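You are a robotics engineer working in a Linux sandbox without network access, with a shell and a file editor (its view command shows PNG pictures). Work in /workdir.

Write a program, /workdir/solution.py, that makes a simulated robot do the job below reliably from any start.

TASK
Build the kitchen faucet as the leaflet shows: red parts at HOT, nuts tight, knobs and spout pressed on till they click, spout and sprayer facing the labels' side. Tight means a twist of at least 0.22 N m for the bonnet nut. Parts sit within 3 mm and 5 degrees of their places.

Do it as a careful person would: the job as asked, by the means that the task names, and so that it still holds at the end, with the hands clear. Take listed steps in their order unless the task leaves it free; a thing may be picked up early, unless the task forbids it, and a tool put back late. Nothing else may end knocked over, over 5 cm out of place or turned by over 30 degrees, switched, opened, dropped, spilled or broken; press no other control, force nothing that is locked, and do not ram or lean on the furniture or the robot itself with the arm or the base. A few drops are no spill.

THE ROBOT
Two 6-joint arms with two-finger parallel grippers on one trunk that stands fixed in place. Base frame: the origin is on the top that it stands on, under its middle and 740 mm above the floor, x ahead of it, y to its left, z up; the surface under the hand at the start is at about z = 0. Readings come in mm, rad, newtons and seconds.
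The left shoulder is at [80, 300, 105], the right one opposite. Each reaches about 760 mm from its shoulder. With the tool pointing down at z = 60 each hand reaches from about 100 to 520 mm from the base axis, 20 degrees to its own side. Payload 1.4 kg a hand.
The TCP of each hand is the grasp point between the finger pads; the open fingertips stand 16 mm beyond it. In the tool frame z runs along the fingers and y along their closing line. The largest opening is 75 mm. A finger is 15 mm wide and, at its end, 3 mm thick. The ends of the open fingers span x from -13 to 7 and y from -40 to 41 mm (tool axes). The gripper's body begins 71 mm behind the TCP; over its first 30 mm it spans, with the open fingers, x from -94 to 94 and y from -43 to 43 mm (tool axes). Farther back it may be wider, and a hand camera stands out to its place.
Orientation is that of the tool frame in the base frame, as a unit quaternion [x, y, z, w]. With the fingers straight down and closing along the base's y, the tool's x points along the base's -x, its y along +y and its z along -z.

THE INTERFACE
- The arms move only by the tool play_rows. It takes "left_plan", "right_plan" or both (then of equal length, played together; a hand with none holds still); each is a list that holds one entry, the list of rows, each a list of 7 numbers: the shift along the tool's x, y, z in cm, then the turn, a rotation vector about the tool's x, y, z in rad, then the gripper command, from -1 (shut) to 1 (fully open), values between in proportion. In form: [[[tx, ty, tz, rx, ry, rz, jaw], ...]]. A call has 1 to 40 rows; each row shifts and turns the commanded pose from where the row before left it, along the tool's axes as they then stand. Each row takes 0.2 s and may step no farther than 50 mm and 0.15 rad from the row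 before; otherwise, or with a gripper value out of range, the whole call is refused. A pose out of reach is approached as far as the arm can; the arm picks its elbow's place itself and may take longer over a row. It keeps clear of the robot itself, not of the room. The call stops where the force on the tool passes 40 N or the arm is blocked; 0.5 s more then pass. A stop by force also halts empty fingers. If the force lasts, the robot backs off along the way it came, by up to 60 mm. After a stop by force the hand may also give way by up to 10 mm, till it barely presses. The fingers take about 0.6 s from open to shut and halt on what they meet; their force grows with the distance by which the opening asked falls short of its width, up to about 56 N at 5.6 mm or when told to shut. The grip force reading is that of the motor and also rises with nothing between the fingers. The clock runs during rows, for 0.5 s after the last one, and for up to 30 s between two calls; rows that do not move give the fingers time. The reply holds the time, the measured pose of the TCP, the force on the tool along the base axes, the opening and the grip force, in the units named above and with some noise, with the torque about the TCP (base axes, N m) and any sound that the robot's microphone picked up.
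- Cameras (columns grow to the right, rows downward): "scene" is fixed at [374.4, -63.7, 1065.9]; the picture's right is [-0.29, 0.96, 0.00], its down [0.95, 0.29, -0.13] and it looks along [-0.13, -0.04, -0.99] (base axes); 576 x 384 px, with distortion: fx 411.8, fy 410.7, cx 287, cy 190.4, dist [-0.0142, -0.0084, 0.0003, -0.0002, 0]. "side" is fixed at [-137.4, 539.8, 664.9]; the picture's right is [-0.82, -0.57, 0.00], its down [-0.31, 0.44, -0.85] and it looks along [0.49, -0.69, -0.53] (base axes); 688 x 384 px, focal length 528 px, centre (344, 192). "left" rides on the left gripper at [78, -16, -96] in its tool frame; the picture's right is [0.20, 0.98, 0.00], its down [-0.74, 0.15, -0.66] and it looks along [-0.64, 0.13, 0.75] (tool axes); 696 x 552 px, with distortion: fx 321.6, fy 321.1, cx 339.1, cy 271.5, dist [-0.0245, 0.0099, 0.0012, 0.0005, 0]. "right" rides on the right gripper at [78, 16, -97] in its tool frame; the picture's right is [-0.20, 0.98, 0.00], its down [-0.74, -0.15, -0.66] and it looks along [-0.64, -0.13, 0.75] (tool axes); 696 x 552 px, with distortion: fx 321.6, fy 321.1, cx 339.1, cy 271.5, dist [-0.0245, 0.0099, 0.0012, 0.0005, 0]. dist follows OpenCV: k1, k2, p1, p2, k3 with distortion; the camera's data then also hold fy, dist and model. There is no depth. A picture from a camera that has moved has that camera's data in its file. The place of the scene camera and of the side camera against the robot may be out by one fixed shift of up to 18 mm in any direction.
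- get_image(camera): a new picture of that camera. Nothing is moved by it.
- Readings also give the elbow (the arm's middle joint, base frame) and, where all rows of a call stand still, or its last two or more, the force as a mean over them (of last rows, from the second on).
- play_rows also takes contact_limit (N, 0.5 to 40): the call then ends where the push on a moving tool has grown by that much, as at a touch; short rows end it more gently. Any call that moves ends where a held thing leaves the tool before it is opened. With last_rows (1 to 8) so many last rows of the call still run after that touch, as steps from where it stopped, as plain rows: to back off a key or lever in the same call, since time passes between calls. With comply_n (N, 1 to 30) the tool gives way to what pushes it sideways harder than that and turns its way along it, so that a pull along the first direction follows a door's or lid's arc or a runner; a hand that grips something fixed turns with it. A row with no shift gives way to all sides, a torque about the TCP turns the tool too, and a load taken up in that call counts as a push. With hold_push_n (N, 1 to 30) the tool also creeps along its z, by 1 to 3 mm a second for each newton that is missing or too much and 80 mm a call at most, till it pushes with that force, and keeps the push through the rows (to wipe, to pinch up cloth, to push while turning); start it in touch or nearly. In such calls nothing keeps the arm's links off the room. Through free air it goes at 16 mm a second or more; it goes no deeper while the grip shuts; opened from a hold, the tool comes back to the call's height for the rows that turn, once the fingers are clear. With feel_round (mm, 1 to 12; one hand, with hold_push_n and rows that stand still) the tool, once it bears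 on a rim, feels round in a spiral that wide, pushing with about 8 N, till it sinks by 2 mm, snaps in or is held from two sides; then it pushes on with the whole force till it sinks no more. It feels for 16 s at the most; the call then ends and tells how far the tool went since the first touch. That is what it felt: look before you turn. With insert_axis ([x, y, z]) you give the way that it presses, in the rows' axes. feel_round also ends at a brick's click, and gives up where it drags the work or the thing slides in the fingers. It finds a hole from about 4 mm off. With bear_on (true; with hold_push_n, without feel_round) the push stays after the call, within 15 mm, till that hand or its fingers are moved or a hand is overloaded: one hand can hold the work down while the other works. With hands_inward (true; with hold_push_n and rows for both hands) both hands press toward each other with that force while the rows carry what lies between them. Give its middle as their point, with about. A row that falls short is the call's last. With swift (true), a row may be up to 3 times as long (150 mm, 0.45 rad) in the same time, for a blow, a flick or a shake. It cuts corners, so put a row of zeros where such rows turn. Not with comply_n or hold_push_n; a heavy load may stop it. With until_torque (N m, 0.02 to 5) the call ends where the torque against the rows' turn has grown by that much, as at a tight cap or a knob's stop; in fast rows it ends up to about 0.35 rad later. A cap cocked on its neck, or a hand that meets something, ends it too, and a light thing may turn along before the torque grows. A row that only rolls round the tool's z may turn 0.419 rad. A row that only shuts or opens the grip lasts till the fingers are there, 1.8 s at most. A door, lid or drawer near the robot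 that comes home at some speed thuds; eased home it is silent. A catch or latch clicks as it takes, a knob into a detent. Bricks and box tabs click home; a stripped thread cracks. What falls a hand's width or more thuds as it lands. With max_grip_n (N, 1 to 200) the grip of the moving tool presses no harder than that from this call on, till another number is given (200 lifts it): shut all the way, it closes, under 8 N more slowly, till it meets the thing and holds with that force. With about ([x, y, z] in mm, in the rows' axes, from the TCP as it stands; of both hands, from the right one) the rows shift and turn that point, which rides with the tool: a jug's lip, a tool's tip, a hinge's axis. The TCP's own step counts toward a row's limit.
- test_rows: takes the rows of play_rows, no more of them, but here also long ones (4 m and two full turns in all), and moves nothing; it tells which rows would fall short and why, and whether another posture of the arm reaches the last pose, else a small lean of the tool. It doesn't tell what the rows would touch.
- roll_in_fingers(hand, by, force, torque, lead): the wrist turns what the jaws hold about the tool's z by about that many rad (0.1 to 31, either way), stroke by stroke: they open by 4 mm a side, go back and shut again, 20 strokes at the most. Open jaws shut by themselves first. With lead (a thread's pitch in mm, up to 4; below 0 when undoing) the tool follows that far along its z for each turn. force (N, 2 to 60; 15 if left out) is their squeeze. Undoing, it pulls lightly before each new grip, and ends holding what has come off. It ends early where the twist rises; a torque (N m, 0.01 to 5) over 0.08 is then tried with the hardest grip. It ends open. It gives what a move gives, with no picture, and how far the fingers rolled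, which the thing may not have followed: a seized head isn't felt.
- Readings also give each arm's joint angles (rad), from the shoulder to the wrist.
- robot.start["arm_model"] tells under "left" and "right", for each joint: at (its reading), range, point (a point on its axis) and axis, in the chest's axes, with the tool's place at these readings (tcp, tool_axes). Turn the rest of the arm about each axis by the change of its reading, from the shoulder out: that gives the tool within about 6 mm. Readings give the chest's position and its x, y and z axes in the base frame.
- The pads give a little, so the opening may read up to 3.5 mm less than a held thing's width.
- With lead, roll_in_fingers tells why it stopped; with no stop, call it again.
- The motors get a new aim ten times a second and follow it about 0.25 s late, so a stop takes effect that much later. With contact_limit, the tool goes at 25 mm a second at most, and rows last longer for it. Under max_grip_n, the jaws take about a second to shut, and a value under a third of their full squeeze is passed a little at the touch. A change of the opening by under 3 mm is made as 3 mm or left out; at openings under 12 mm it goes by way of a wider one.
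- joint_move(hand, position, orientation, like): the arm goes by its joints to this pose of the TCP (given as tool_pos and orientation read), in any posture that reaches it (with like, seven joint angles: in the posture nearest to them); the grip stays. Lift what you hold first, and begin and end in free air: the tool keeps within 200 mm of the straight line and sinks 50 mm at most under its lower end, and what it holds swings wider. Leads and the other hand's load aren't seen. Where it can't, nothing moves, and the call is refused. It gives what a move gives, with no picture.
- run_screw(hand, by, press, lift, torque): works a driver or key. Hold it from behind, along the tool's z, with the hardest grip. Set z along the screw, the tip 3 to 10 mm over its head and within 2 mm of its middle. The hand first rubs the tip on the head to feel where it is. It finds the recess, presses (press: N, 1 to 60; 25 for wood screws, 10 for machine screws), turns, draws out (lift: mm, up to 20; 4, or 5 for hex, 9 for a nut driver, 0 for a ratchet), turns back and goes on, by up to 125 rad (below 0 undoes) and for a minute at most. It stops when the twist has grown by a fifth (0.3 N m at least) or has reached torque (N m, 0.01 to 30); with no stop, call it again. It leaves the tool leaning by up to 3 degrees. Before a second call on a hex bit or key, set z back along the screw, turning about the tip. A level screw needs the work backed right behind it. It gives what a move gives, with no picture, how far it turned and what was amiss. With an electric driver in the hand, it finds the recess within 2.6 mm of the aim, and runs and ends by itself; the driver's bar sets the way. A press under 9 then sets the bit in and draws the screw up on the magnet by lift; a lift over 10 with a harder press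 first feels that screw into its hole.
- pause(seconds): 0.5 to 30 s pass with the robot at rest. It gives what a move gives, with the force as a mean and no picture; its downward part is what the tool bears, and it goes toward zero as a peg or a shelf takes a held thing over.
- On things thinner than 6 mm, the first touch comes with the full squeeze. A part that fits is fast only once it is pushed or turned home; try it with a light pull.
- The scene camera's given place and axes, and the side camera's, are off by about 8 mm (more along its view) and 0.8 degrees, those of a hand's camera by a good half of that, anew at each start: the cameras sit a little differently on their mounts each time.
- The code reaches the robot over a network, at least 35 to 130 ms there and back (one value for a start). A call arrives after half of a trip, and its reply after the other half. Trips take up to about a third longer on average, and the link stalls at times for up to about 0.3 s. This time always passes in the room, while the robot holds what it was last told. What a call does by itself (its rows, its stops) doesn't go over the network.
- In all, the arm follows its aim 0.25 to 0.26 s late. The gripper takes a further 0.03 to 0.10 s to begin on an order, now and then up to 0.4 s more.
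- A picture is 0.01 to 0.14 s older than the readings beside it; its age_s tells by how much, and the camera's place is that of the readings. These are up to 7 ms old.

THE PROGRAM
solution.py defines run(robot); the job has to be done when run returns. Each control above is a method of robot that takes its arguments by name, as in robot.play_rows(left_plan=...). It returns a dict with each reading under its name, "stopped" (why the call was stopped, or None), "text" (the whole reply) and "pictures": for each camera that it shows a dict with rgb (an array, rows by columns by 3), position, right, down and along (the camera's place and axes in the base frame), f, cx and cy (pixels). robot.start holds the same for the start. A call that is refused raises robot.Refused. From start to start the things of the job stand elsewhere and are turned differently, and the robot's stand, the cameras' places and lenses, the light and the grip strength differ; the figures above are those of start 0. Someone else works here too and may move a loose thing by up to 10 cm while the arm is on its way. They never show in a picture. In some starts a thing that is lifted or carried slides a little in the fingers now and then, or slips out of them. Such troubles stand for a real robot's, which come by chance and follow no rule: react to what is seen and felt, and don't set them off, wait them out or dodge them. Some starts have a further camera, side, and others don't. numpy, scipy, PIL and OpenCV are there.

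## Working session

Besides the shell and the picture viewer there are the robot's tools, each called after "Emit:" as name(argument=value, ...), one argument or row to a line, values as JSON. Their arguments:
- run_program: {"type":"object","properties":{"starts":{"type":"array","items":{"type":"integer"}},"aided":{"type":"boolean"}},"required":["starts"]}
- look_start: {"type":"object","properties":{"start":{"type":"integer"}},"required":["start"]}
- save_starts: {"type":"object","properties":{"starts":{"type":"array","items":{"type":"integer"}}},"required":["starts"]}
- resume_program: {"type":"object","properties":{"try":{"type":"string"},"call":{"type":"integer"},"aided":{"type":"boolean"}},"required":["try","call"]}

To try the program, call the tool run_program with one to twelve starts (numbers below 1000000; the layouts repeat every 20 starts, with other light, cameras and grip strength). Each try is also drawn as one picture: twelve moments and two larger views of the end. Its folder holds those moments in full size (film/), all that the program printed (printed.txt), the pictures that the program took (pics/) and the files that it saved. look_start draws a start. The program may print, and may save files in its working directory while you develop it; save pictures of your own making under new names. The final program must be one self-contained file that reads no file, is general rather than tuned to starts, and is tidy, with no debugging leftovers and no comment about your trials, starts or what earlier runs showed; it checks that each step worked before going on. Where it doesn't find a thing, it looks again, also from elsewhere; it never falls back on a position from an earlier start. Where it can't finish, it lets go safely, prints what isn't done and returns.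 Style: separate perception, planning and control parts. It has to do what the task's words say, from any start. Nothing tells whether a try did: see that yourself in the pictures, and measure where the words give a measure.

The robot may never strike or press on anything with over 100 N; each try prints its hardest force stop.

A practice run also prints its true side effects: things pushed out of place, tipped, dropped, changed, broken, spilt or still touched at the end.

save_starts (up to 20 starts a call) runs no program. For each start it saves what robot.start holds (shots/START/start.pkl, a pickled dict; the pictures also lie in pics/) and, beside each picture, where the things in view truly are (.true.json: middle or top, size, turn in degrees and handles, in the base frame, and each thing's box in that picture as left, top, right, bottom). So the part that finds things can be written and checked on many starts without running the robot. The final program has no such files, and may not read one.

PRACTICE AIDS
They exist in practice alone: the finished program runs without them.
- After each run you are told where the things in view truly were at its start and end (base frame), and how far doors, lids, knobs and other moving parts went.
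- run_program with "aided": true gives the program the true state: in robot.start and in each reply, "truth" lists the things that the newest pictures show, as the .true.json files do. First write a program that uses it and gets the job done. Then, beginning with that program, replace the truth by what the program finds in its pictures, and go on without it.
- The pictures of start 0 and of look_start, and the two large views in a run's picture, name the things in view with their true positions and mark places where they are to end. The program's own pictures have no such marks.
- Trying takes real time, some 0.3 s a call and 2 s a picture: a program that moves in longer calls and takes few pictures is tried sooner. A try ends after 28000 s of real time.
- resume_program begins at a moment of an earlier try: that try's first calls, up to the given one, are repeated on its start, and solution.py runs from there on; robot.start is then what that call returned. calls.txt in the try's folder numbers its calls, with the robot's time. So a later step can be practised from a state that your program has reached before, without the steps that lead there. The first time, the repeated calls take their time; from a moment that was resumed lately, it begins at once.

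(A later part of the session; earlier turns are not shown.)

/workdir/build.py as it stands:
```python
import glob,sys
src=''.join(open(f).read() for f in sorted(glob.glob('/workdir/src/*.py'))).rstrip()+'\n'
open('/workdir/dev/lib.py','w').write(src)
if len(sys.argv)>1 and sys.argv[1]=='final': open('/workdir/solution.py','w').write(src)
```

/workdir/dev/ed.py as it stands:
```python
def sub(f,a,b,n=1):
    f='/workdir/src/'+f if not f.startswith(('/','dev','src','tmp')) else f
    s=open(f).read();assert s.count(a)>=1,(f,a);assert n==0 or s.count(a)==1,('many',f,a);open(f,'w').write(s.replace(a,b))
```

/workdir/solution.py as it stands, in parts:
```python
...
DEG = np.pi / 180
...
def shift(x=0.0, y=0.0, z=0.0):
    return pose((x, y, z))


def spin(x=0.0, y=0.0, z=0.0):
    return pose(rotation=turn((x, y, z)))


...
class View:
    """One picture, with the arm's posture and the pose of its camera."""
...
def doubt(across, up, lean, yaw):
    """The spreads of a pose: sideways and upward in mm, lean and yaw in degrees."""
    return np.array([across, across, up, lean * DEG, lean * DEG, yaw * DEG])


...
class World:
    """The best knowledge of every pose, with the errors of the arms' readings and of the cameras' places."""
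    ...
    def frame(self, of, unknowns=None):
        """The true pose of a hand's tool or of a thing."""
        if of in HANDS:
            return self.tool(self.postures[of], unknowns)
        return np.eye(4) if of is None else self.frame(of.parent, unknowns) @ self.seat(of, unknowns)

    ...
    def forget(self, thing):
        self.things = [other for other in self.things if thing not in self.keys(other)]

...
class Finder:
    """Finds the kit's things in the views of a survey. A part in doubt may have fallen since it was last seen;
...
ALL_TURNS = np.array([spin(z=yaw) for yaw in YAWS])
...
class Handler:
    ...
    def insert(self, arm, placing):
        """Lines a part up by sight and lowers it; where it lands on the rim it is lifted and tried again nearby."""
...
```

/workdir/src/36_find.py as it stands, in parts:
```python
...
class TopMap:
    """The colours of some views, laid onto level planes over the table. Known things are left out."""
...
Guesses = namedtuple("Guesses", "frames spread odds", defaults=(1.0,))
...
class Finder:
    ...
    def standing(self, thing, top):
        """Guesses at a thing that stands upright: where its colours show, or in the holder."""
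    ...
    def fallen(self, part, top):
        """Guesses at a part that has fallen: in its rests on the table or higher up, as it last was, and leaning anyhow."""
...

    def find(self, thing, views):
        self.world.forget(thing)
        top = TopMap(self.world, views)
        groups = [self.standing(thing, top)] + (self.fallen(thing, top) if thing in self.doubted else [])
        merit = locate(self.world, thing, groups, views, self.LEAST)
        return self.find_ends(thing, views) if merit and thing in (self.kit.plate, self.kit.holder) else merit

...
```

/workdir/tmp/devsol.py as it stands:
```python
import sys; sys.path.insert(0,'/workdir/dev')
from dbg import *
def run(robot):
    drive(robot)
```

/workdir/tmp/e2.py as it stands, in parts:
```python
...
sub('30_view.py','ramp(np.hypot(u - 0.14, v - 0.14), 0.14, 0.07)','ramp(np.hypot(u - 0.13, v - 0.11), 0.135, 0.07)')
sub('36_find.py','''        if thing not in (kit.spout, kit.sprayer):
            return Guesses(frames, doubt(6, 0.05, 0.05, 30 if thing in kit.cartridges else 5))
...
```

```bash
cd /workdir && find runs -name "ck*.pkl" -not -path "runs/054*" -not -path "runs/035*" -delete; du -sh runs tmp shots; cat > tmp/e7.py <<'E'
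import sys;sys.path.insert(0,'dev')
from ed import sub
sub('36_find.py','''    def find(self, thing, views):
        self.world.forget(thing)
        top = TopMap(self.world, views)
        groups = [self.standing(thing, top)] + (self.fallen(thing, top) if thing in self.doubted else [])
''','''    def lodged(self, part):
        """Guesses at a part with its foot in its seat: right in, or so little that it leans toward its outlet."""
        mouth = self.world.frame(self.kit.body) @ part.seat @ shift(z=part.entry)
        ways = [spin(y=-lean * DEG) @ shift(z=-depth) for lean, depth in ((0, part.entry), (11, 9), (22, 7))]
        return Guesses([mouth @ turned @ way for turned in ALL_TURNS for way in ways], doubt(2, 3, 3, 4))

    def find(self, thing, views):
        self.world.forget(thing)
        top = TopMap(self.world, views)
        groups = [self.standing(thing, top)] + (self.fallen(thing, top) if thing in self.doubted else [])
        if thing in self.doubted and thing in self.kit.swivelling and self.kit.body in self.world.things:
            groups.append(self.lodged(thing))
''')
E
python3 tmp/e7.py && python3 build.py && cp tmp/devsol.py solution.py && cd tmp && python3 -c "
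import sys;sys.path.insert(0,'/workdir/dev')
import dbg;print('ok')"
```

```text
3.0G	runs
342M	tmp
318M	shots
ok
```

Emit:
run_program(
  starts=[908,910,914,655,819,604],
)

```text
start 908: the program ran to its end; ended at 1535 s after 705 calls; force stops 0; side effects: none; picture: runs/055_start908/film.png
truly, at the start (base frame, mm): deck plate middle [245.0, -21.0, 13.0], turned -124.0 degrees; red cartridge middle [419.0, 163.0, 27.0], turned 114.0 degrees; blue cartridge middle [445.0, -38.0, 27.0], turned 103.0 degrees; spout ring middle [213.0, -196.0, 8.0], turned -169.0 degrees; side sprayer middle [222.0, -293.0, 60.0], turned -175.0 degrees; bonnet nut middle [203.0, 143.0, 6.0], turned 111.0 degrees; red knob middle [232.0, 211.0, 19.0], turned 168.0 degrees; bonnet nut middle [304.0, 299.0, 6.0], turned 98.0 degrees; blue knob middle [600.0, 267.0, 19.0], turned 137.0 degrees; spout middle [440.0, -218.0, 101.0], turned -173.0 degrees; parts holder middle [393.0, -285.0, 15.0], turned -83.0 degrees; panel cover middle [345.0, 445.0, 30.0], turned -180.0 degrees; cover rest middle [345.0, 445.0, 9.0], turned -90.0 degrees; faucet leaflet middle [613.0, -15.0, 133.0], turned -89.0 degrees
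truly, at the end (base frame, mm): deck plate middle [374.0, 5.0, 58.0], turned -90.0 degrees; red cartridge middle [375.0, 106.0, 80.0], turned 87.0 degrees; blue cartridge middle [375.0, -97.0, 80.0], turned 88.0 degrees; spout ring middle [375.0, 5.0, 78.0], turned 61.0 degrees; side sprayer middle [369.0, -167.0, 89.0], turned -90.0 degrees; bonnet nut middle [375.0, -97.0, 77.0], turned 78.0 degrees; red knob middle [375.0, 106.0, 107.0], turned 51.0 degrees; bonnet nut middle [375.0, 107.0, 77.0], turned 36.0 degrees; blue knob middle [375.0, -97.0, 107.0], turned 122.0 degrees; spout middle [316.0, 4.0, 149.0], turned -89.0 degrees; panel cover middle [345.0, 445.0, 30.0], turned -180.0 degrees; cover rest middle [345.0, 445.0, 9.0], turned -90.0 degrees
DONE surveys 4 | bonnet nut: stopped in row 11 (right hand): the held thing left the tool; the commanded pose is now the measur

start 910: the program ran to its end; ended at 1448 s after 773 calls; force stops 0; side effects: none; picture: runs/055_start910/film.png
truly, at the start (base frame, mm): deck plate middle [218.0, -97.0, 13.0], turned -101.0 degrees; red cartridge middle [295.0, 71.0, 27.0], turned -148.0 degrees; blue cartridge middle [383.0, -111.0, 27.0], turned 167.0 degrees; spout ring middle [129.0, -224.0, 8.0], turned 180.0 degrees; side sprayer middle [192.0, -409.0, 60.0], turned 81.0 degrees; bonnet nut middle [121.0, 15.0, 6.0], turned 89.0 degrees; red knob middle [390.0, 66.0, 19.0], turned -164.0 degrees; bonnet nut middle [26.0, 105.0, 6.0], turned -134.0 degrees; blue knob middle [277.0, 158.0, 19.0], turned 77.0 degrees; spout middle [365.0, -388.0, 101.0], turned 157.0 degrees; panel cover middle [295.0, 295.0, 30.0], turned -180.0 degrees; cover rest middle [295.0, 295.0, 9.0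], turned -90.0 degrees; faucet leaflet middle [558.0, -119.0, 133.0], turned -87.0 degrees; parts holder middle [290.0, -422.0, 15.0], turned -113.0 degrees; panel leaflet middle [564.0, 570.0, 133.0], turned -90.0 degrees
truly, at the end (base frame, mm): deck plate middle [326.0, -145.0, 58.0], turned -90.0 degrees; red cartridge middle [325.0, -44.0, 80.0], turned 87.0 degrees; blue cartridge middle [325.0, -246.0, 80.0], turned 87.0 degrees; spout ring middle [324.0, -145.0, 78.0], turned -31.0 degrees; side sprayer middle [319.0, -317.0, 89.0], turned -89.0 degrees; bonnet nut middle [325.0, -247.0, 77.0], turned 84.0 degrees; red knob middle [325.0, -44.0, 107.0], turned 179.0 degrees; bonnet nut middle [325.0, -43.0, 77.0], turned 147.0 degrees; blue knob middle [325.0, -246.0, 107.0], turned -12.0 degrees; spout middle [266.0, -145.0, 149.0], turned -90.0 degrees; parts holder middle [289.0, -423.0, 15.0], turned -114.0 degrees; panel cover middle [295.0, 295.0, 30.0], turned -180.0 degrees
DONE surveys 3 | blue cartridge: the blue cartridge does not go into its place | spout ring: the fingers met something at the spout ring | spout ring: a move was refused: it found no way there; nothing moved

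start 914: the program ran to its end; ended at 1182 s after 608 calls; force stops 0; side effects: none; picture: runs/055_start914/film.png
truly, at the start (base frame, mm): deck plate middle [202.0, -81.0, 13.0], turned 96.0 degrees; red cartridge middle [208.0, 164.0, 27.0], turned 141.0 degrees; blue cartridge middle [475.0, 159.0, 27.0], turned -141.0 degrees; spout ring middle [278.0, -278.0, 8.0], turned -160.0 degrees; side sprayer middle [299.0, -439.0, 60.0], turned 179.0 degrees; bonnet nut middle [92.0, 44.0, 6.0], turned 43.0 degrees; red knob middle [390.0, 81.0, 19.0], turned 132.0 degrees; bonnet nut middle [266.0, 120.0, 6.0], turned -112.0 degrees; blue knob middle [411.0, 188.0, 19.0], turned 89.0 degrees; spout middle [410.0, -301.0, 101.0], turned -179.0 degrees; panel cover middle [345.0, 345.0, 30.0], turned -180.0 degrees; cover rest middle [345.0, 345.0, 9.0], turned -90.0 degrees; parts holder middle [356.0, -363.0, 15.0], turned -89.0 degrees; faucet leaflet middle [614.0, -125.0, 133.0], turned -90.0 degrees; panel leaflet middle [614.0, 620.0, 133.0], turned -90.0 degrees
truly, at the end (base frame, mm): deck plate middle [375.0, -96.0, 58.0], turned 90.0 degrees; red cartridge middle [375.0, 6.0, 80.0], turned 88.0 degrees; blue cartridge middle [375.0, -197.0, 80.0], turned -92.0 degrees; spout ring middle [375.0, -95.0, 78.0], turned 170.0 degrees; side sprayer middle [370.0, -267.0, 89.0], turned -89.0 degrees; bonnet nut middle [375.0, -197.0, 77.0], turned 142.0 degrees; red knob middle [375.0, 6.0, 107.0], turned 145.0 degrees; bonnet nut middle [375.0, 7.0, 77.0], turned -115.0 degrees; blue knob middle [375.0, -197.0, 107.0], turned 15.0 degrees; spout middle [316.0, -96.0, 149.0], turned -90.0 degrees; panel cover middle [345.0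, 345.0, 30.0], turned -180.0 degrees
DONE surveys 2 |

start 655: the program ran to its end; ended at 1033 s after 537 calls; force stops 0; side effects: none; picture: runs/055_start655/film.png
truly, at the start (base frame, mm): deck plate middle [428.0, -89.0, 13.0], turned -90.0 degrees; red cartridge middle [170.0, -229.0, 27.0], turned -54.0 degrees; blue cartridge middle [139.0, -62.0, 27.0], turned -158.0 degrees; spout ring middle [207.0, -331.0, 8.0], turned -70.0 degrees; side sprayer middle [344.0, -447.0, 60.0], turned 136.0 degrees; bonnet nut middle [214.0, -45.0, 6.0], turned -2.0 degrees; red knob middle [394.0, 107.0, 19.0], turned 172.0 degrees; bonnet nut middle [119.0, 109.0, 6.0], turned -130.0 degrees; blue knob middle [502.0, 206.0, 19.0], turned -161.0 degrees; spout middle [390.0, -329.0, 101.0], turned -180.0 degrees; panel cover middle [295.0, 345.0, 30.0], turned -180.0 degrees; cover rest middle [295.0, 345.0, 9.0], turned -90.0 degrees; parts holder middle [335.0, -390.0, 15.0], turned -90.0 degrees; panel leaflet middle [564.0, 620.0, 133.0], turned -90.0 degrees; faucet leaflet middle [564.0, -125.0, 133.0], turned -90.0 degrees
truly, at the end (base frame, mm): deck plate middle [325.0, -96.0, 58.0], turned -90.0 degrees; red cartridge middle [325.0, 6.0, 80.0], turned 87.0 degrees; blue cartridge middle [325.0, -196.0, 80.0], turned 88.0 degrees; spout ring middle [325.0, -95.0, 78.0], turned 50.0 degrees; side sprayer middle [319.0, -267.0, 89.0], turned -90.0 degrees; bonnet nut middle [325.0, -197.0, 77.0], turned 55.0 degrees; red knob middle [325.0, 6.0, 107.0], turned 52.0 degrees; bonnet nut middle [325.0, 7.0, 77.0], turned -177.0 degrees; blue knob middle [325.0, -196.0, 107.0], turned 153.0 degrees; spout middle [266.0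, -95.0, 149.0], turned -90.0 degrees; panel cover middle [295.0, 345.0, 30.0], turned -180.0 degrees; cover rest middle [295.0, 345.0, 9.0], turned -90.0 degrees; parts holder middle [334.0, -391.0, 15.0], turned -90.0 degrees
DONE surveys 2 |

start 819: the program ran to its end; ended at 949 s after 523 calls; force stops 0; side effects: none; picture: runs/055_start819/film.png
truly, at the start (base frame, mm): deck plate middle [271.0, -187.0, 13.0], turned -96.0 degrees; red cartridge middle [156.0, -175.0, 27.0], turned -41.0 degrees; blue cartridge middle [175.0, -54.0, 27.0], turned 123.0 degrees; spout ring middle [151.0, -301.0, 8.0], turned 90.0 degrees; side sprayer middle [178.0, -443.0, 66.0], turned -55.0 degrees; bonnet nut middle [171.0, 19.0, 6.0], turned -28.0 degrees; red knob middle [423.0, -21.0, 19.0], turned -102.0 degrees; bonnet nut middle [165.0, 99.0, 6.0], turned 177.0 degrees; blue knob middle [538.0, 32.0, 19.0], turned 58.0 degrees; spout middle [308.0, -431.0, 101.0], turned 155.0 degrees; panel cover middle [345.0, 245.0, 30.0], turned -180.0 degrees; cover rest middle [345.0, 245.0, 9.0], turned -90.0 degrees; faucet leaflet middle [571.0, -295.0, 133.0], turned -93.0 degrees; parts holder middle [232.0, -463.0, 15.0], turned -115.0 degrees; panel leaflet middle [614.0, 520.0, 133.0], turned -90.0 degrees
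truly, at the end (base frame, mm): deck plate middle [376.0, -195.0, 58.0], turned -90.0 degrees; blue cartridge middle [375.0, -296.0, 80.0], turned 87.0 degrees; spout ring middle [375.0, -194.0, 78.0], turned -135.0 degrees; side sprayer middle [370.0, -367.0, 89.0], turned -90.0 degrees; bonnet nut middle [375.0, -297.0, 77.0], turned 149.0 degrees; red knob middle [375.0, -93.0, 107.0], turned -102.0 degrees; bonnet nut middle [375.0, -93.0, 77.0], turned -129.0 degrees; blue knob middle [375.0, -296.0, 107.0], turned 3.0 degrees; spout middle [316.0, -195.0, 149.0], turned -90.0 degrees; parts holder middle [234.0, -462.0, 15.0], turned -115.0 degrees
DONE surveys 1 |

start 604: the program ran to its end; ended at 1146 s after 583 calls; force stops 0; side effects: none; picture: runs/055_start604/film.png
truly, at the start (base frame, mm): deck plate middle [186.0, -126.0, 13.0], turned 61.0 degrees; red cartridge middle [281.0, 165.0, 27.0], turned -110.0 degrees; blue cartridge middle [319.0, -43.0, 27.0], turned -164.0 degrees; spout ring middle [209.0, -350.0, 8.0], turned 57.0 degrees; side sprayer middle [426.0, -404.0, 60.0], turned -112.0 degrees; bonnet nut middle [251.0, 93.0, 6.0], turned -44.0 degrees; red knob middle [403.0, 141.0, 19.0], turned -180.0 degrees; bonnet nut middle [349.0, 272.0, 6.0], turned 161.0 degrees; blue knob middle [446.0, 242.0, 19.0], turned 42.0 degrees; spout middle [451.0, -272.0, 101.0], turned 173.0 degrees; parts holder middle [388.0, -325.0, 15.0], turned -97.0 degrees; panel cover middle [345.0, 395.0, 30.0], turned -180.0 degrees; cover rest middle [345.0, 395.0, 9.0], turned -90.0 degrees; faucet leaflet middle [607.0, -90.0, 133.0], turned -90.0 degrees; panel leaflet middle [614.0, 670.0, 133.0], turned -90.0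 degrees
truly, at the end (base frame, mm): deck plate middle [375.0, -46.0, 58.0], turned 90.0 degrees; blue cartridge middle [375.0, -147.0, 80.0], turned -89.0 degrees; spout ring middle [375.0, -45.0, 78.0], turned -3.0 degrees; side sprayer middle [370.0, -217.0, 89.0], turned -89.0 degrees; bonnet nut middle [375.0, -147.0, 77.0], turned -126.0 degrees; red knob middle [375.0, 57.0, 107.0], turned -123.0 degrees; bonnet nut middle [375.0, 57.0, 77.0], turned 26.0 degrees; blue knob middle [375.0, -147.0, 107.0], turned -2.0 degrees; spout middle [316.0, -46.0, 149.0], turned -89.0 degrees; panel cover middle [345.0, 395.0, 30.0], turned -180.0 degrees; cover rest middle [345.0, 395.0, 9.0], turned -90.0 degrees
DONE surveys 1 |
```

```bash
cd /workdir; cp tmp/final_052.py solution.py
for r in runs/055_*; do echo -n "$(basename $r) "; grep RIM $r/log.txt | sed 's/.*RIM //; s/ \[.*//' | sort | uniq -c | tr '\n' ' ' | tr -s ' '; echo; grep "!!" $r/log.txt | cut -c1-120; done; cat runs/055_*/log.txt | grep " pair" | sed 's/.*pair //; s/ twins.*//' | tr ' ' '\n' | python3 -c "
import sys,numpy as np
v=np.array([float(x) for x in sys.stdin if x.strip()]);print(np.histogram(v,np.arange(0,1.01,.05))[0])"; grep -h "reached spout\|STEP 8" runs/055_*/log.txt | cut -c1-150
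```

```text
055_start604  1 blue knob 
055_start655 
055_start819  1 bonnet nut 
055_start908  1 blue knob 
[145 274s] !! bonnet nut: stopped in row 11 (right hand): the held thing left the tool; the commanded pose is now the me
[633 1385s] !! spout: the spout is not where it was
055_start910  2 blue cartridge 
[256 485s] !! blue cartridge: the blue cartridge does not go into its place
[550 1035s] !! spout ring: the fingers met something at the spout ring
[597 1114s] !! spout ring: a move was refused: it found no way there; nothing moved
055_start914 
[509 976s] !! spout: the spout is not where it was
[ 0  4  8  6 12 24 24 11 28 16 20 50 32 50 37 57 78 62 55  6]
[419 838s]  reached spout ring right cost 1.3 pitch 10 head 75 lean 10 [-0.5 -1.9 19.5] goal None miss [-1.0 -0.6 0.4]
[439 868s] STEP 8 spout
[450 885s]  reached spout right cost 3.6 pitch 29 head 72 lean 29 [-7.3 -0.4 149.5] goal None miss [0.1 -0.4 -2.6]
[492 965s]  reached spout left cost 1.7 pitch 31 head -94 lean 30 [-2.9 0.0 136.1] goal 1.3977057903163967 miss [0.4 -0.4 -3.1]
[512 1004s]  reached spout right cost 1.4 pitch 32 head -14 lean 30 [-2.9 0.0 136.1] goal 0.25458423772451555 miss [-0.5 0.0 1.8]
[529 1024s]  reached spout right cost 0.8 pitch 32 head 1 lean 30 [-2.9 0.0 136.1] goal None miss [0.4 0.6 -1.2]
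[393 769s]  reached spout ring right cost 1.3 pitch 10 head -60 lean 10 [-1.0 1.7 19.5] goal None miss [-0.6 0.5 -0.2]
[411 794s] STEP 8 spout
[420 812s]  reached spout right cost 1.7 pitch 31 head -112 lean 21 [-30.7 -0.4 171.4] goal None miss [-0.7 -0.2 -0.6]
[457 870s]  reached spout right cost 0.5 pitch 20 head -0 lean 20 [-2.6 0.0 136.3] goal None miss [-0.8 0.3 -0.4]
[405 726s]  reached spout ring right cost 9.3 pitch 5 head -45 lean -5 [1.0 -1.0 18.1] goal None miss [0.7 -0.2 -0.4]
[429 761s] STEP 8 spout
[437 778s]  reached spout right cost 1.7 pitch 30 head -136 lean 21 [-30.7 -0.4 171.4] goal None miss [0.0 -0.2 -1.7]
[470 834s]  reached spout right cost 0.4 pitch 21 head -1 lean 20 [-2.6 0.0 136.3] goal None miss [-0.1 0.0 -0.6]
[554 1247s]  reached spout ring right cost 1.3 pitch 20 head 135 lean 20 [2.7 -2.7 19.8] goal None miss [0.6 0.4 0.1]
[575 1282s] STEP 8 spout
[583 1297s]  reached spout right cost 2.0 pitch 30 head -104 lean 21 [-30.7 -0.4 171.4] goal None miss [0.7 0.6 -0.7]
[623 1374s]  reached spout left cost 0.9 pitch 32 head 0 lean 30 [-2.9 0.0 136.1] goal None miss [0.1 0.8 -2.2]
[641 1195s]  reached spout ring right cost 2.5 pitch 15 head 0 lean -15 [2.9 0.0 19.7] goal None miss [-0.9 0.4 -0.9]
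[659 1224s] STEP 8 spout
[668 1244s]  reached spout right cost 1.9 pitch 21 head -132 lean 14 [-18.1 -0.3 162.0] goal None miss [-0.9 0.1 -0.7]
[697 1294s]  reached spout right cost 0.4 pitch 22 head 0 lean 20 [-2.6 0.0 136.3] goal None miss [0.9 0.5 -1.1]
[440 869s]  reached spout ring right cost 1.5 pitch 20 head 45 lean 20 [-2.7 -2.7 19.8] goal None miss [0.1 -0.6 1.0]
[461 899s] STEP 8 spout
[468 912s]  reached spout right cost 1.7 pitch 31 head -113 lean 21 [-30.7 -0.4 171.4] goal None miss [1.4 -1.2 -1.7]
[503 971s]  reached spout right cost 1.2 pitch 22 head 7 lean 20 [-2.6 0.0 136.3] goal -0.11071156600269116 miss [0.8 -0.1 -0.6]
[559 1072s]  reached spout right cost 1.4 pitch 32 head 1 lean 30 [-2.9 0.0 136.1] goal None miss [0.1 0.0 -1.6]
```

```bash
cd /workdir && ./lg 055_start908 575 650 -s; echo; ./lg 055_start914 485 530 -s
```

```text
575 left spout ring [0.4 0.3 0.2 0.0]
575 accept True spout ring [0.4 0.3 0.2 0.0]
575 STEP 8 spout
577 see spo .61 2.3/0.2; spo .67 3.6/0.7
581 see spo .58 2.5/0.5; spo .62 2.7/0.7
583 felt [0.7 0.6 -0.7] [-0.1 0.3 0.0] F [1.7, 0.8, 2.4]
583 reached spout right cost 2.0 pitch 30 head -104 lean 21 [-30.7 -0.4 171.4] goal None miss [0.7 0.6 -0.7]
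584 gap 18.8 58.2
588 see spo .69 1.9/2.7; spo .69 2.0/2.7
588 drawn True holder [0.9 -2.2 -0.1 -0.1 -0.1 -0.2] [0.0, -0.6, -2.1]
590 pair 0.72 twins 1
590 see spo .66 0.1/0.0; spo .66 0.2/0.1
597 pair 0.67 0.69 twins 1
597 see spo .66 0.0/0.0; spo .66 0.1/0.0; kno .89 1.4/0.2; kno .89 0.2/0.0
600 pair 0.64 0.69 twins 1
600 see spo .63 0.1/0.0; spo .63 0.1/0.0; kno .89 1.1/0.1; kno .88 0.1/0.0
604 >> row 4 (right): touch
604 felt [0.3 0.3 1.6] [-0.2 0.0 -0.0] F [-1.6, -1.4, -1.3]
605 pair 0.51 0.58 twins 1
605 see spo .62 0.0/0.0; spo .61 0.0/0.0; bod .69 0.5/0.1; pla .72 0.1/0.0; kno .85 0.1/0.0; kno .82 0.1/0.0; rin .53 0.7/0.1; nut .92 0.0/0.0
605 entered spout [-0.1 0.3 -0.3] -> [-0.0 0.2 -0.4]
605 down spout [377.0 3.1 55.5] tilt 0 is 0 pitch 29
611 see r kno .89 0.4/0.0; spo .59 0.8/1.3; spo .67 0.8/1.5
612 left spout [0.8 -0.1 1.5 0.3]
612 accept True spout [0.8 -0.1 1.5 0.3]
612 STAGE face spout
612 STAGE press spout
616 see spo .47 0.7/0.4; spo .62 0.8/1.2
621 see l kno .72 2.1/0.2; kno .67 0.2/0.0; nut .81 0.0/0.0; spo .56 0.7/0.6; spo .55 0.9/0.7
623 felt [0.1 0.8 -2.2] [0.1 0.0 -0.1] F [0.5, 0.6, -0.6]
623 reached spout left cost 0.9 pitch 32 head 0 lean 30 [-2.9 0.0 136.1] goal None miss [0.1 0.8 -2.2]
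624 gap 18.2 57.6
625 bear 6 moved [-0.1 0.3 -1.2] [0.1 0.2 -0.0] F [1.7, -0.8, 7.6] T [0.01, 0.06, -0.01]
626 bear 13 moved [-0.6 0.4 -1.6] [0.2 0.3 -0.1] F [0.8, -0.7, 11.9] T [-0.04, -0.02, 0.01]
627 >> heard: snap
627 bear 19 moved [1.1 -0.2 -2.9] [0.2 -0.0 0.1] F [2.5, -1.8, 17.9] T [0.31, 0.51, 0.04]
633 see l kno .73 0.7/0.1; kno .76 0.1/0.0; nut .92 0.0/0.0; spo .26 1.7/3.7; spo .15 4.0/5.8
633 !! spout: the spout is not where it was
637 STAGE confirm spout
641 see spo .78 1.1/0.9
641 accept True spout [0.2 0.6 0.2 1.1]

486 felt [1.0 0.7 -0.2] [0.1 -0.0 -0.1] F [1.8, 0.7, 0.3]
487 pair 0.16 0.41 twins 0
487 see spo .47 0.6/0.2; spo .54 4.4/0.6; spo .50 11.8/7.2; bod .59 0.8/0.1; kno .84 0.3/0.1; kno .70 0.3/0.1; pla .52 0.1/0.0
487 entered spout [-0.5 0.1 1.4] -> [-0.1 0.0 1.4]
487 down spout [374.2 -95.6 55.5] tilt 0 is 1 pitch 29
491 see r kno .86 1.2/0.1; kno .82 0.2/0.1; spo .58 0.8/7.0; spo .52 4.0/7.2
492 left spout [0.3 -0.7 2.1 6.3]
492 accept True spout [0.3 -0.7 2.1 6.3]
492 STAGE face spout
494 see spo .31 0.7/2.6; spo .51 3.2/2.0
501 see r kno .74 0.7/0.1; kno .69 0.6/0.2; rin .30 0.0/0.0; spo .30 1.7/1.7; spo .60 2.3/2.0
503 felt [0.8 -0.1 -0.6] [-0.1 0.3 -0.3] F [1.4, 1.4, 0.6]
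503 reached spout right cost 1.2 pitch 22 head 7 lean 20 [-2.6 0.0 136.3] goal -0.11071156600269116 miss [0.8 -0.1 -0.6]
504 gap 18.4 59.3
509 see r kno .79 1.7/0.2; kno .69 0.5/0.2; pla .80 0.0/0.0; rin .46 0.2/0.0; spo .33 0.6/1.2; spo .35 0.9/0.6
509 !! spout: the spout is not where it was
513 STAGE confirm spout
518 see spo .70 0.8/1.3
518 accept True spout [0.6 0.3 1.8 0.4]
```

```bash
cd /workdir && grep "STEP 2" runs/055_start910/log.txt; ./lg 055_start910 95 175 -s | grep -v ">> row" | cut -c1-130
```

```text
[89 172s] STEP 2 blue cartridge
96 see r pla .81 0.6/0.1; car .86 0.3/0.1; kno .73 0.2/0.0; car .79 0.1/0.3; car .81 0.2/2.3
99 felt [-0.3 -0.1 1.4] [0.1 -0.3 -0.0] F [0.5, -0.6, 1.4]
99 reached blue cartridge right cost 2.1 pitch 10 head 4 lean 10 [0.8 -0.8 49.5] goal None miss [-0.3 -0.1 1.4]
100 gap 10.6 56.3
100 way_out [10.0 0.0 0.0]
104 see r car .77 0.7/0.7; car .75 1.3/1.4; pla .79 1.0/0.1; car .87 0.1/0.0; kno .76 0.3/0.1
106 pair 0.70 twins 1
106 see r car .79 0.2/0.4; car .77 0.2/0.9; bod .70 1.6/0.2; spo .53 1.3/0.4
110 pair 0.72 0.84 twins 1
110 see r car .79 0.0/0.1; car .80 0.3/0.4; bod .66 0.4/0.1; spo .56 0.5/0.1
113 pair 0.70 0.81 twins 1
113 see r car .80 0.1/0.1; car .80 0.2/0.2; bod .67 0.3/0.1; spo .60 0.1/0.1
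117 felt [-0.5 -0.4 7.3] [-0.1 -0.6 0.2] F [0.3, 1.1, 0.2]
118 pair 0.58 0.68 twins 1
118 see r car .72 0.1/0.1; car .70 0.4/0.2; hol .73 0.4/0.1; spo .49 1.0/0.0
118 entered blue cartridge [0.2 0.7 5.3] -> [0.2 0.3 5.6]
119 stroke 18 rows -> True turned -0.2 F [1.8, 0.0, 6.0] T [-0.06, -0.03, -0.03] gap 10.6
121 felt [-0.8 -0.4 6.8] [0.4 -0.8 -0.1] F [-2.0, -0.2, 8.2]
122 pair 0.60 0.71 twins 1
122 see r car .73 0.1/0.0; car .73 0.3/0.1; car .72 0.1/0.6; hol .76 0.7/0.1; spo .44 0.0/0.0
122 entered blue cartridge [0.2 0.3 4.8] -> [0.1 0.1 4.9]
123 stroke 26 rows -> True turned 12.4 F [1.1, -0.1, 6.6] T [-0.02, -0.03, -0.02] gap 10.6
125 felt [-0.5 -0.1 6.8] [0.4 -0.7 -0.1] F [-0.2, 0.2, 11.3]
126 pair 0.56 0.67 twins 2
126 see r car .75 0.1/0.2; car .75 0.4/1.6; bod .72 0.7/0.2; hol .78 0.1/0.2; spo .68 0.6/0.6
126 entered blue cartridge [0.0 0.1 5.0] -> [0.0 0.0 5.1]
127 stroke 34 rows -> True turned 0.3 F [1.3, 0.9, 5.8] T [-0.04, -0.01, -0.02] gap 10.6
129 felt [-0.7 -0.4 7.2] [0.4 -0.5 0.0] F [-0.5, -0.1, 9.5]
130 pair 0.51 0.57 0.70 twins 2
130 see r car .72 0.1/0.2; car .72 0.2/0.7; bod .75 0.4/0.1; hol .80 0.1/0.0; spo .71 0.3/0.3
130 entered blue cartridge [0.5 -0.2 5.1] -> [0.3 -0.0 4.9]
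136 pair 0.49 0.60 0.57 twins 1
136 see r car .78 0.2/0.2; car .77 0.2/0.7; bod .72 0.5/0.1; spo .77 0.2/0.2
140 felt [-0.9 0.2 7.6] [-0.0 -0.6 0.1] F [-0.2, -0.5, 0.0]
141 pair 0.48 0.59 0.75 twins 1
141 see r car .68 0.2/0.2; car .71 1.0/1.0; bod .72 0.3/0.0; hol .81 0.1/0.1; spo .72 0.1/0.1
141 entered blue cartridge [0.6 -0.3 5.1] -> [0.4 -0.1 4.7]
142 stroke 18 rows -> True turned -0.5 F [1.8, 0.1, 5.9] T [0.0, 0.02, -0.03] gap 10.6
144 felt [-0.7 -0.1 6.1] [0.3 -0.6 0.0] F [-1.7, -1.1, 9.5]
145 pair 0.50 0.59 0.83 twins 2
145 see r car .72 0.1/0.3; car .73 0.3/1.4; bod .72 0.6/0.1; hol .78 0.1/0.1; spo .72 0.1/0.0
145 entered blue cartridge [0.0 -0.0 4.4] -> [0.0 -0.0 4.4]
146 stroke 26 rows -> True turned -0.1 F [1.7, 0.3, 6.5] T [0.03, 0.09, -0.01] gap 10.6
148 felt [-1.0 0.1 6.3] [0.2 -0.9 -0.2] F [-0.8, -0.9, 9.5]
149 pair 0.52 0.57 0.82 twins 2
149 see r car .70 0.0/0.1; car .72 0.7/2.4; bod .70 0.6/0.1; hol .80 0.1/0.0; spo .75 0.2/0.1
149 entered blue cartridge [-0.0 0.0 4.5] -> [-0.0 0.0 4.5]
150 stroke 34 rows -> True turned -0.1 F [2.6, -0.7, 6.4] T [0.09, 0.09, -0.02] gap 10.6
152 felt [-0.7 -0.9 6.4] [0.0 -0.9 -0.2] F [-1.6, -1.2, 8.4]
153 pair 0.55 0.62 0.78 twins 2
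153 see r car .71 0.1/0.2; car .73 0.5/2.1; bod .69 0.1/0.1; hol .74 0.2/0.0; spo .77 0.5/0.1
153 entered blue cartridge [-0.2 0.4 4.5] -> [-0.1 0.2 4.7]
156 pair 0.50 0.60 0.59 twins 1
156 see r car .79 0.1/0.2; car .78 0.6/0.4; bod .72 1.2/0.2; spo .75 0.2/0.2
161 felt [-1.6 0.8 7.6] [0.5 -0.3 -0.1] F [0.5, 0.4, -0.7]
162 pair 0.35 0.46 0.75 twins 0
162 see r car .65 0.3/0.2; car .69 0.7/0.9; bod .74 0.2/0.0; hol .79 0.3/0.1; spo .71 0.1/0.3
162 entered blue cartridge [0.2 -0.2 5.3] -> [0.1 -0.1 5.2]
163 stroke 18 rows -> True turned -0.3 F [1.3, 0.0, 5.8] T [-0.02, -0.05, -0.03] gap 10.6
165 felt [-0.4 0.3 6.5] [0.2 -0.7 -0.2] F [-1.0, -1.0, 10.0]
166 pair 0.47 0.47 0.77 twins 0
166 see r car .72 0.1/0.0; car .70 0.9/0.8; bod .70 1.3/0.2; hol .78 0.2/0.0; spo .70 0.1/0.2
166 entered blue cartridge [-0.4 0.5 4.3] -> [-0.1 0.2 4.6]
167 stroke 26 rows -> True turned -0.0 F [0.9, -0.2, 7.2] T [-0.02, -0.01, -0.02] gap 10.6
169 felt [-0.4 -0.0 7.1] [0.1 -0.8 0.0] F [0.1, 0.4, 11.9]
170 pair 0.40 0.41 0.74 twins 0
170 see r car .67 0.2/0.3; car .66 0.4/0.7; bod .72 0.1/0.0; hol .79 0.2/0.0; spo .78 0.2/0.3
170 entered blue cartridge [-0.2 -0.2 5.1] -> [-0.1 -0.1 5.1]
171 stroke 34 rows -> True turned -0.1 F [0.2, -1.2, 4.9] T [0.0, -0.02, -0.06] gap 10.6
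173 felt [-0.2 -0.2 7.2] [0.2 -0.7 0.1] F [1.1, 0.6, 11.9]
174 pair 0.41 0.48 0.82 twins 0
174 see r car .71 0.1/0.1; car .70 0.8/0.7; bod .71 0.1/0.0; hol .78 0.2/0.1; spo .78 0.1/0.1
174 entered blue cartridge [-0.2 0.3 4.9] -> [-0.1 0.1 5.0]
```

```bash
cd /workdir && ls && wc -l src/*.py && ls runs | tail -20
```

```text
build.py
crop
dev
lg
mont.py
pics
runs
shots
solution.py
src
start0
tmp
    16 src/00_head.py
   118 src/10_geometry.py
   200 src/15_solids.py
    74 src/20_kit.py
   166 src/22_arm_model.py
   110 src/30_view.py
   156 src/32_belief.py
   316 src/34_world.py
   360 src/36_find.py
   196 src/45_parts.py
   272 src/50_plan.py
   182 src/60_arm.py
   568 src/70_job.py
  2734 total
052_start837
052_start839
053_start900
053_start902
053_start903
053_start904
053_start905
053_start908
054_start908
054_start909
054_start910
054_start911
054_start913
054_start914
055_start604
055_start655
055_start819
055_start908
055_start910
055_start914
```

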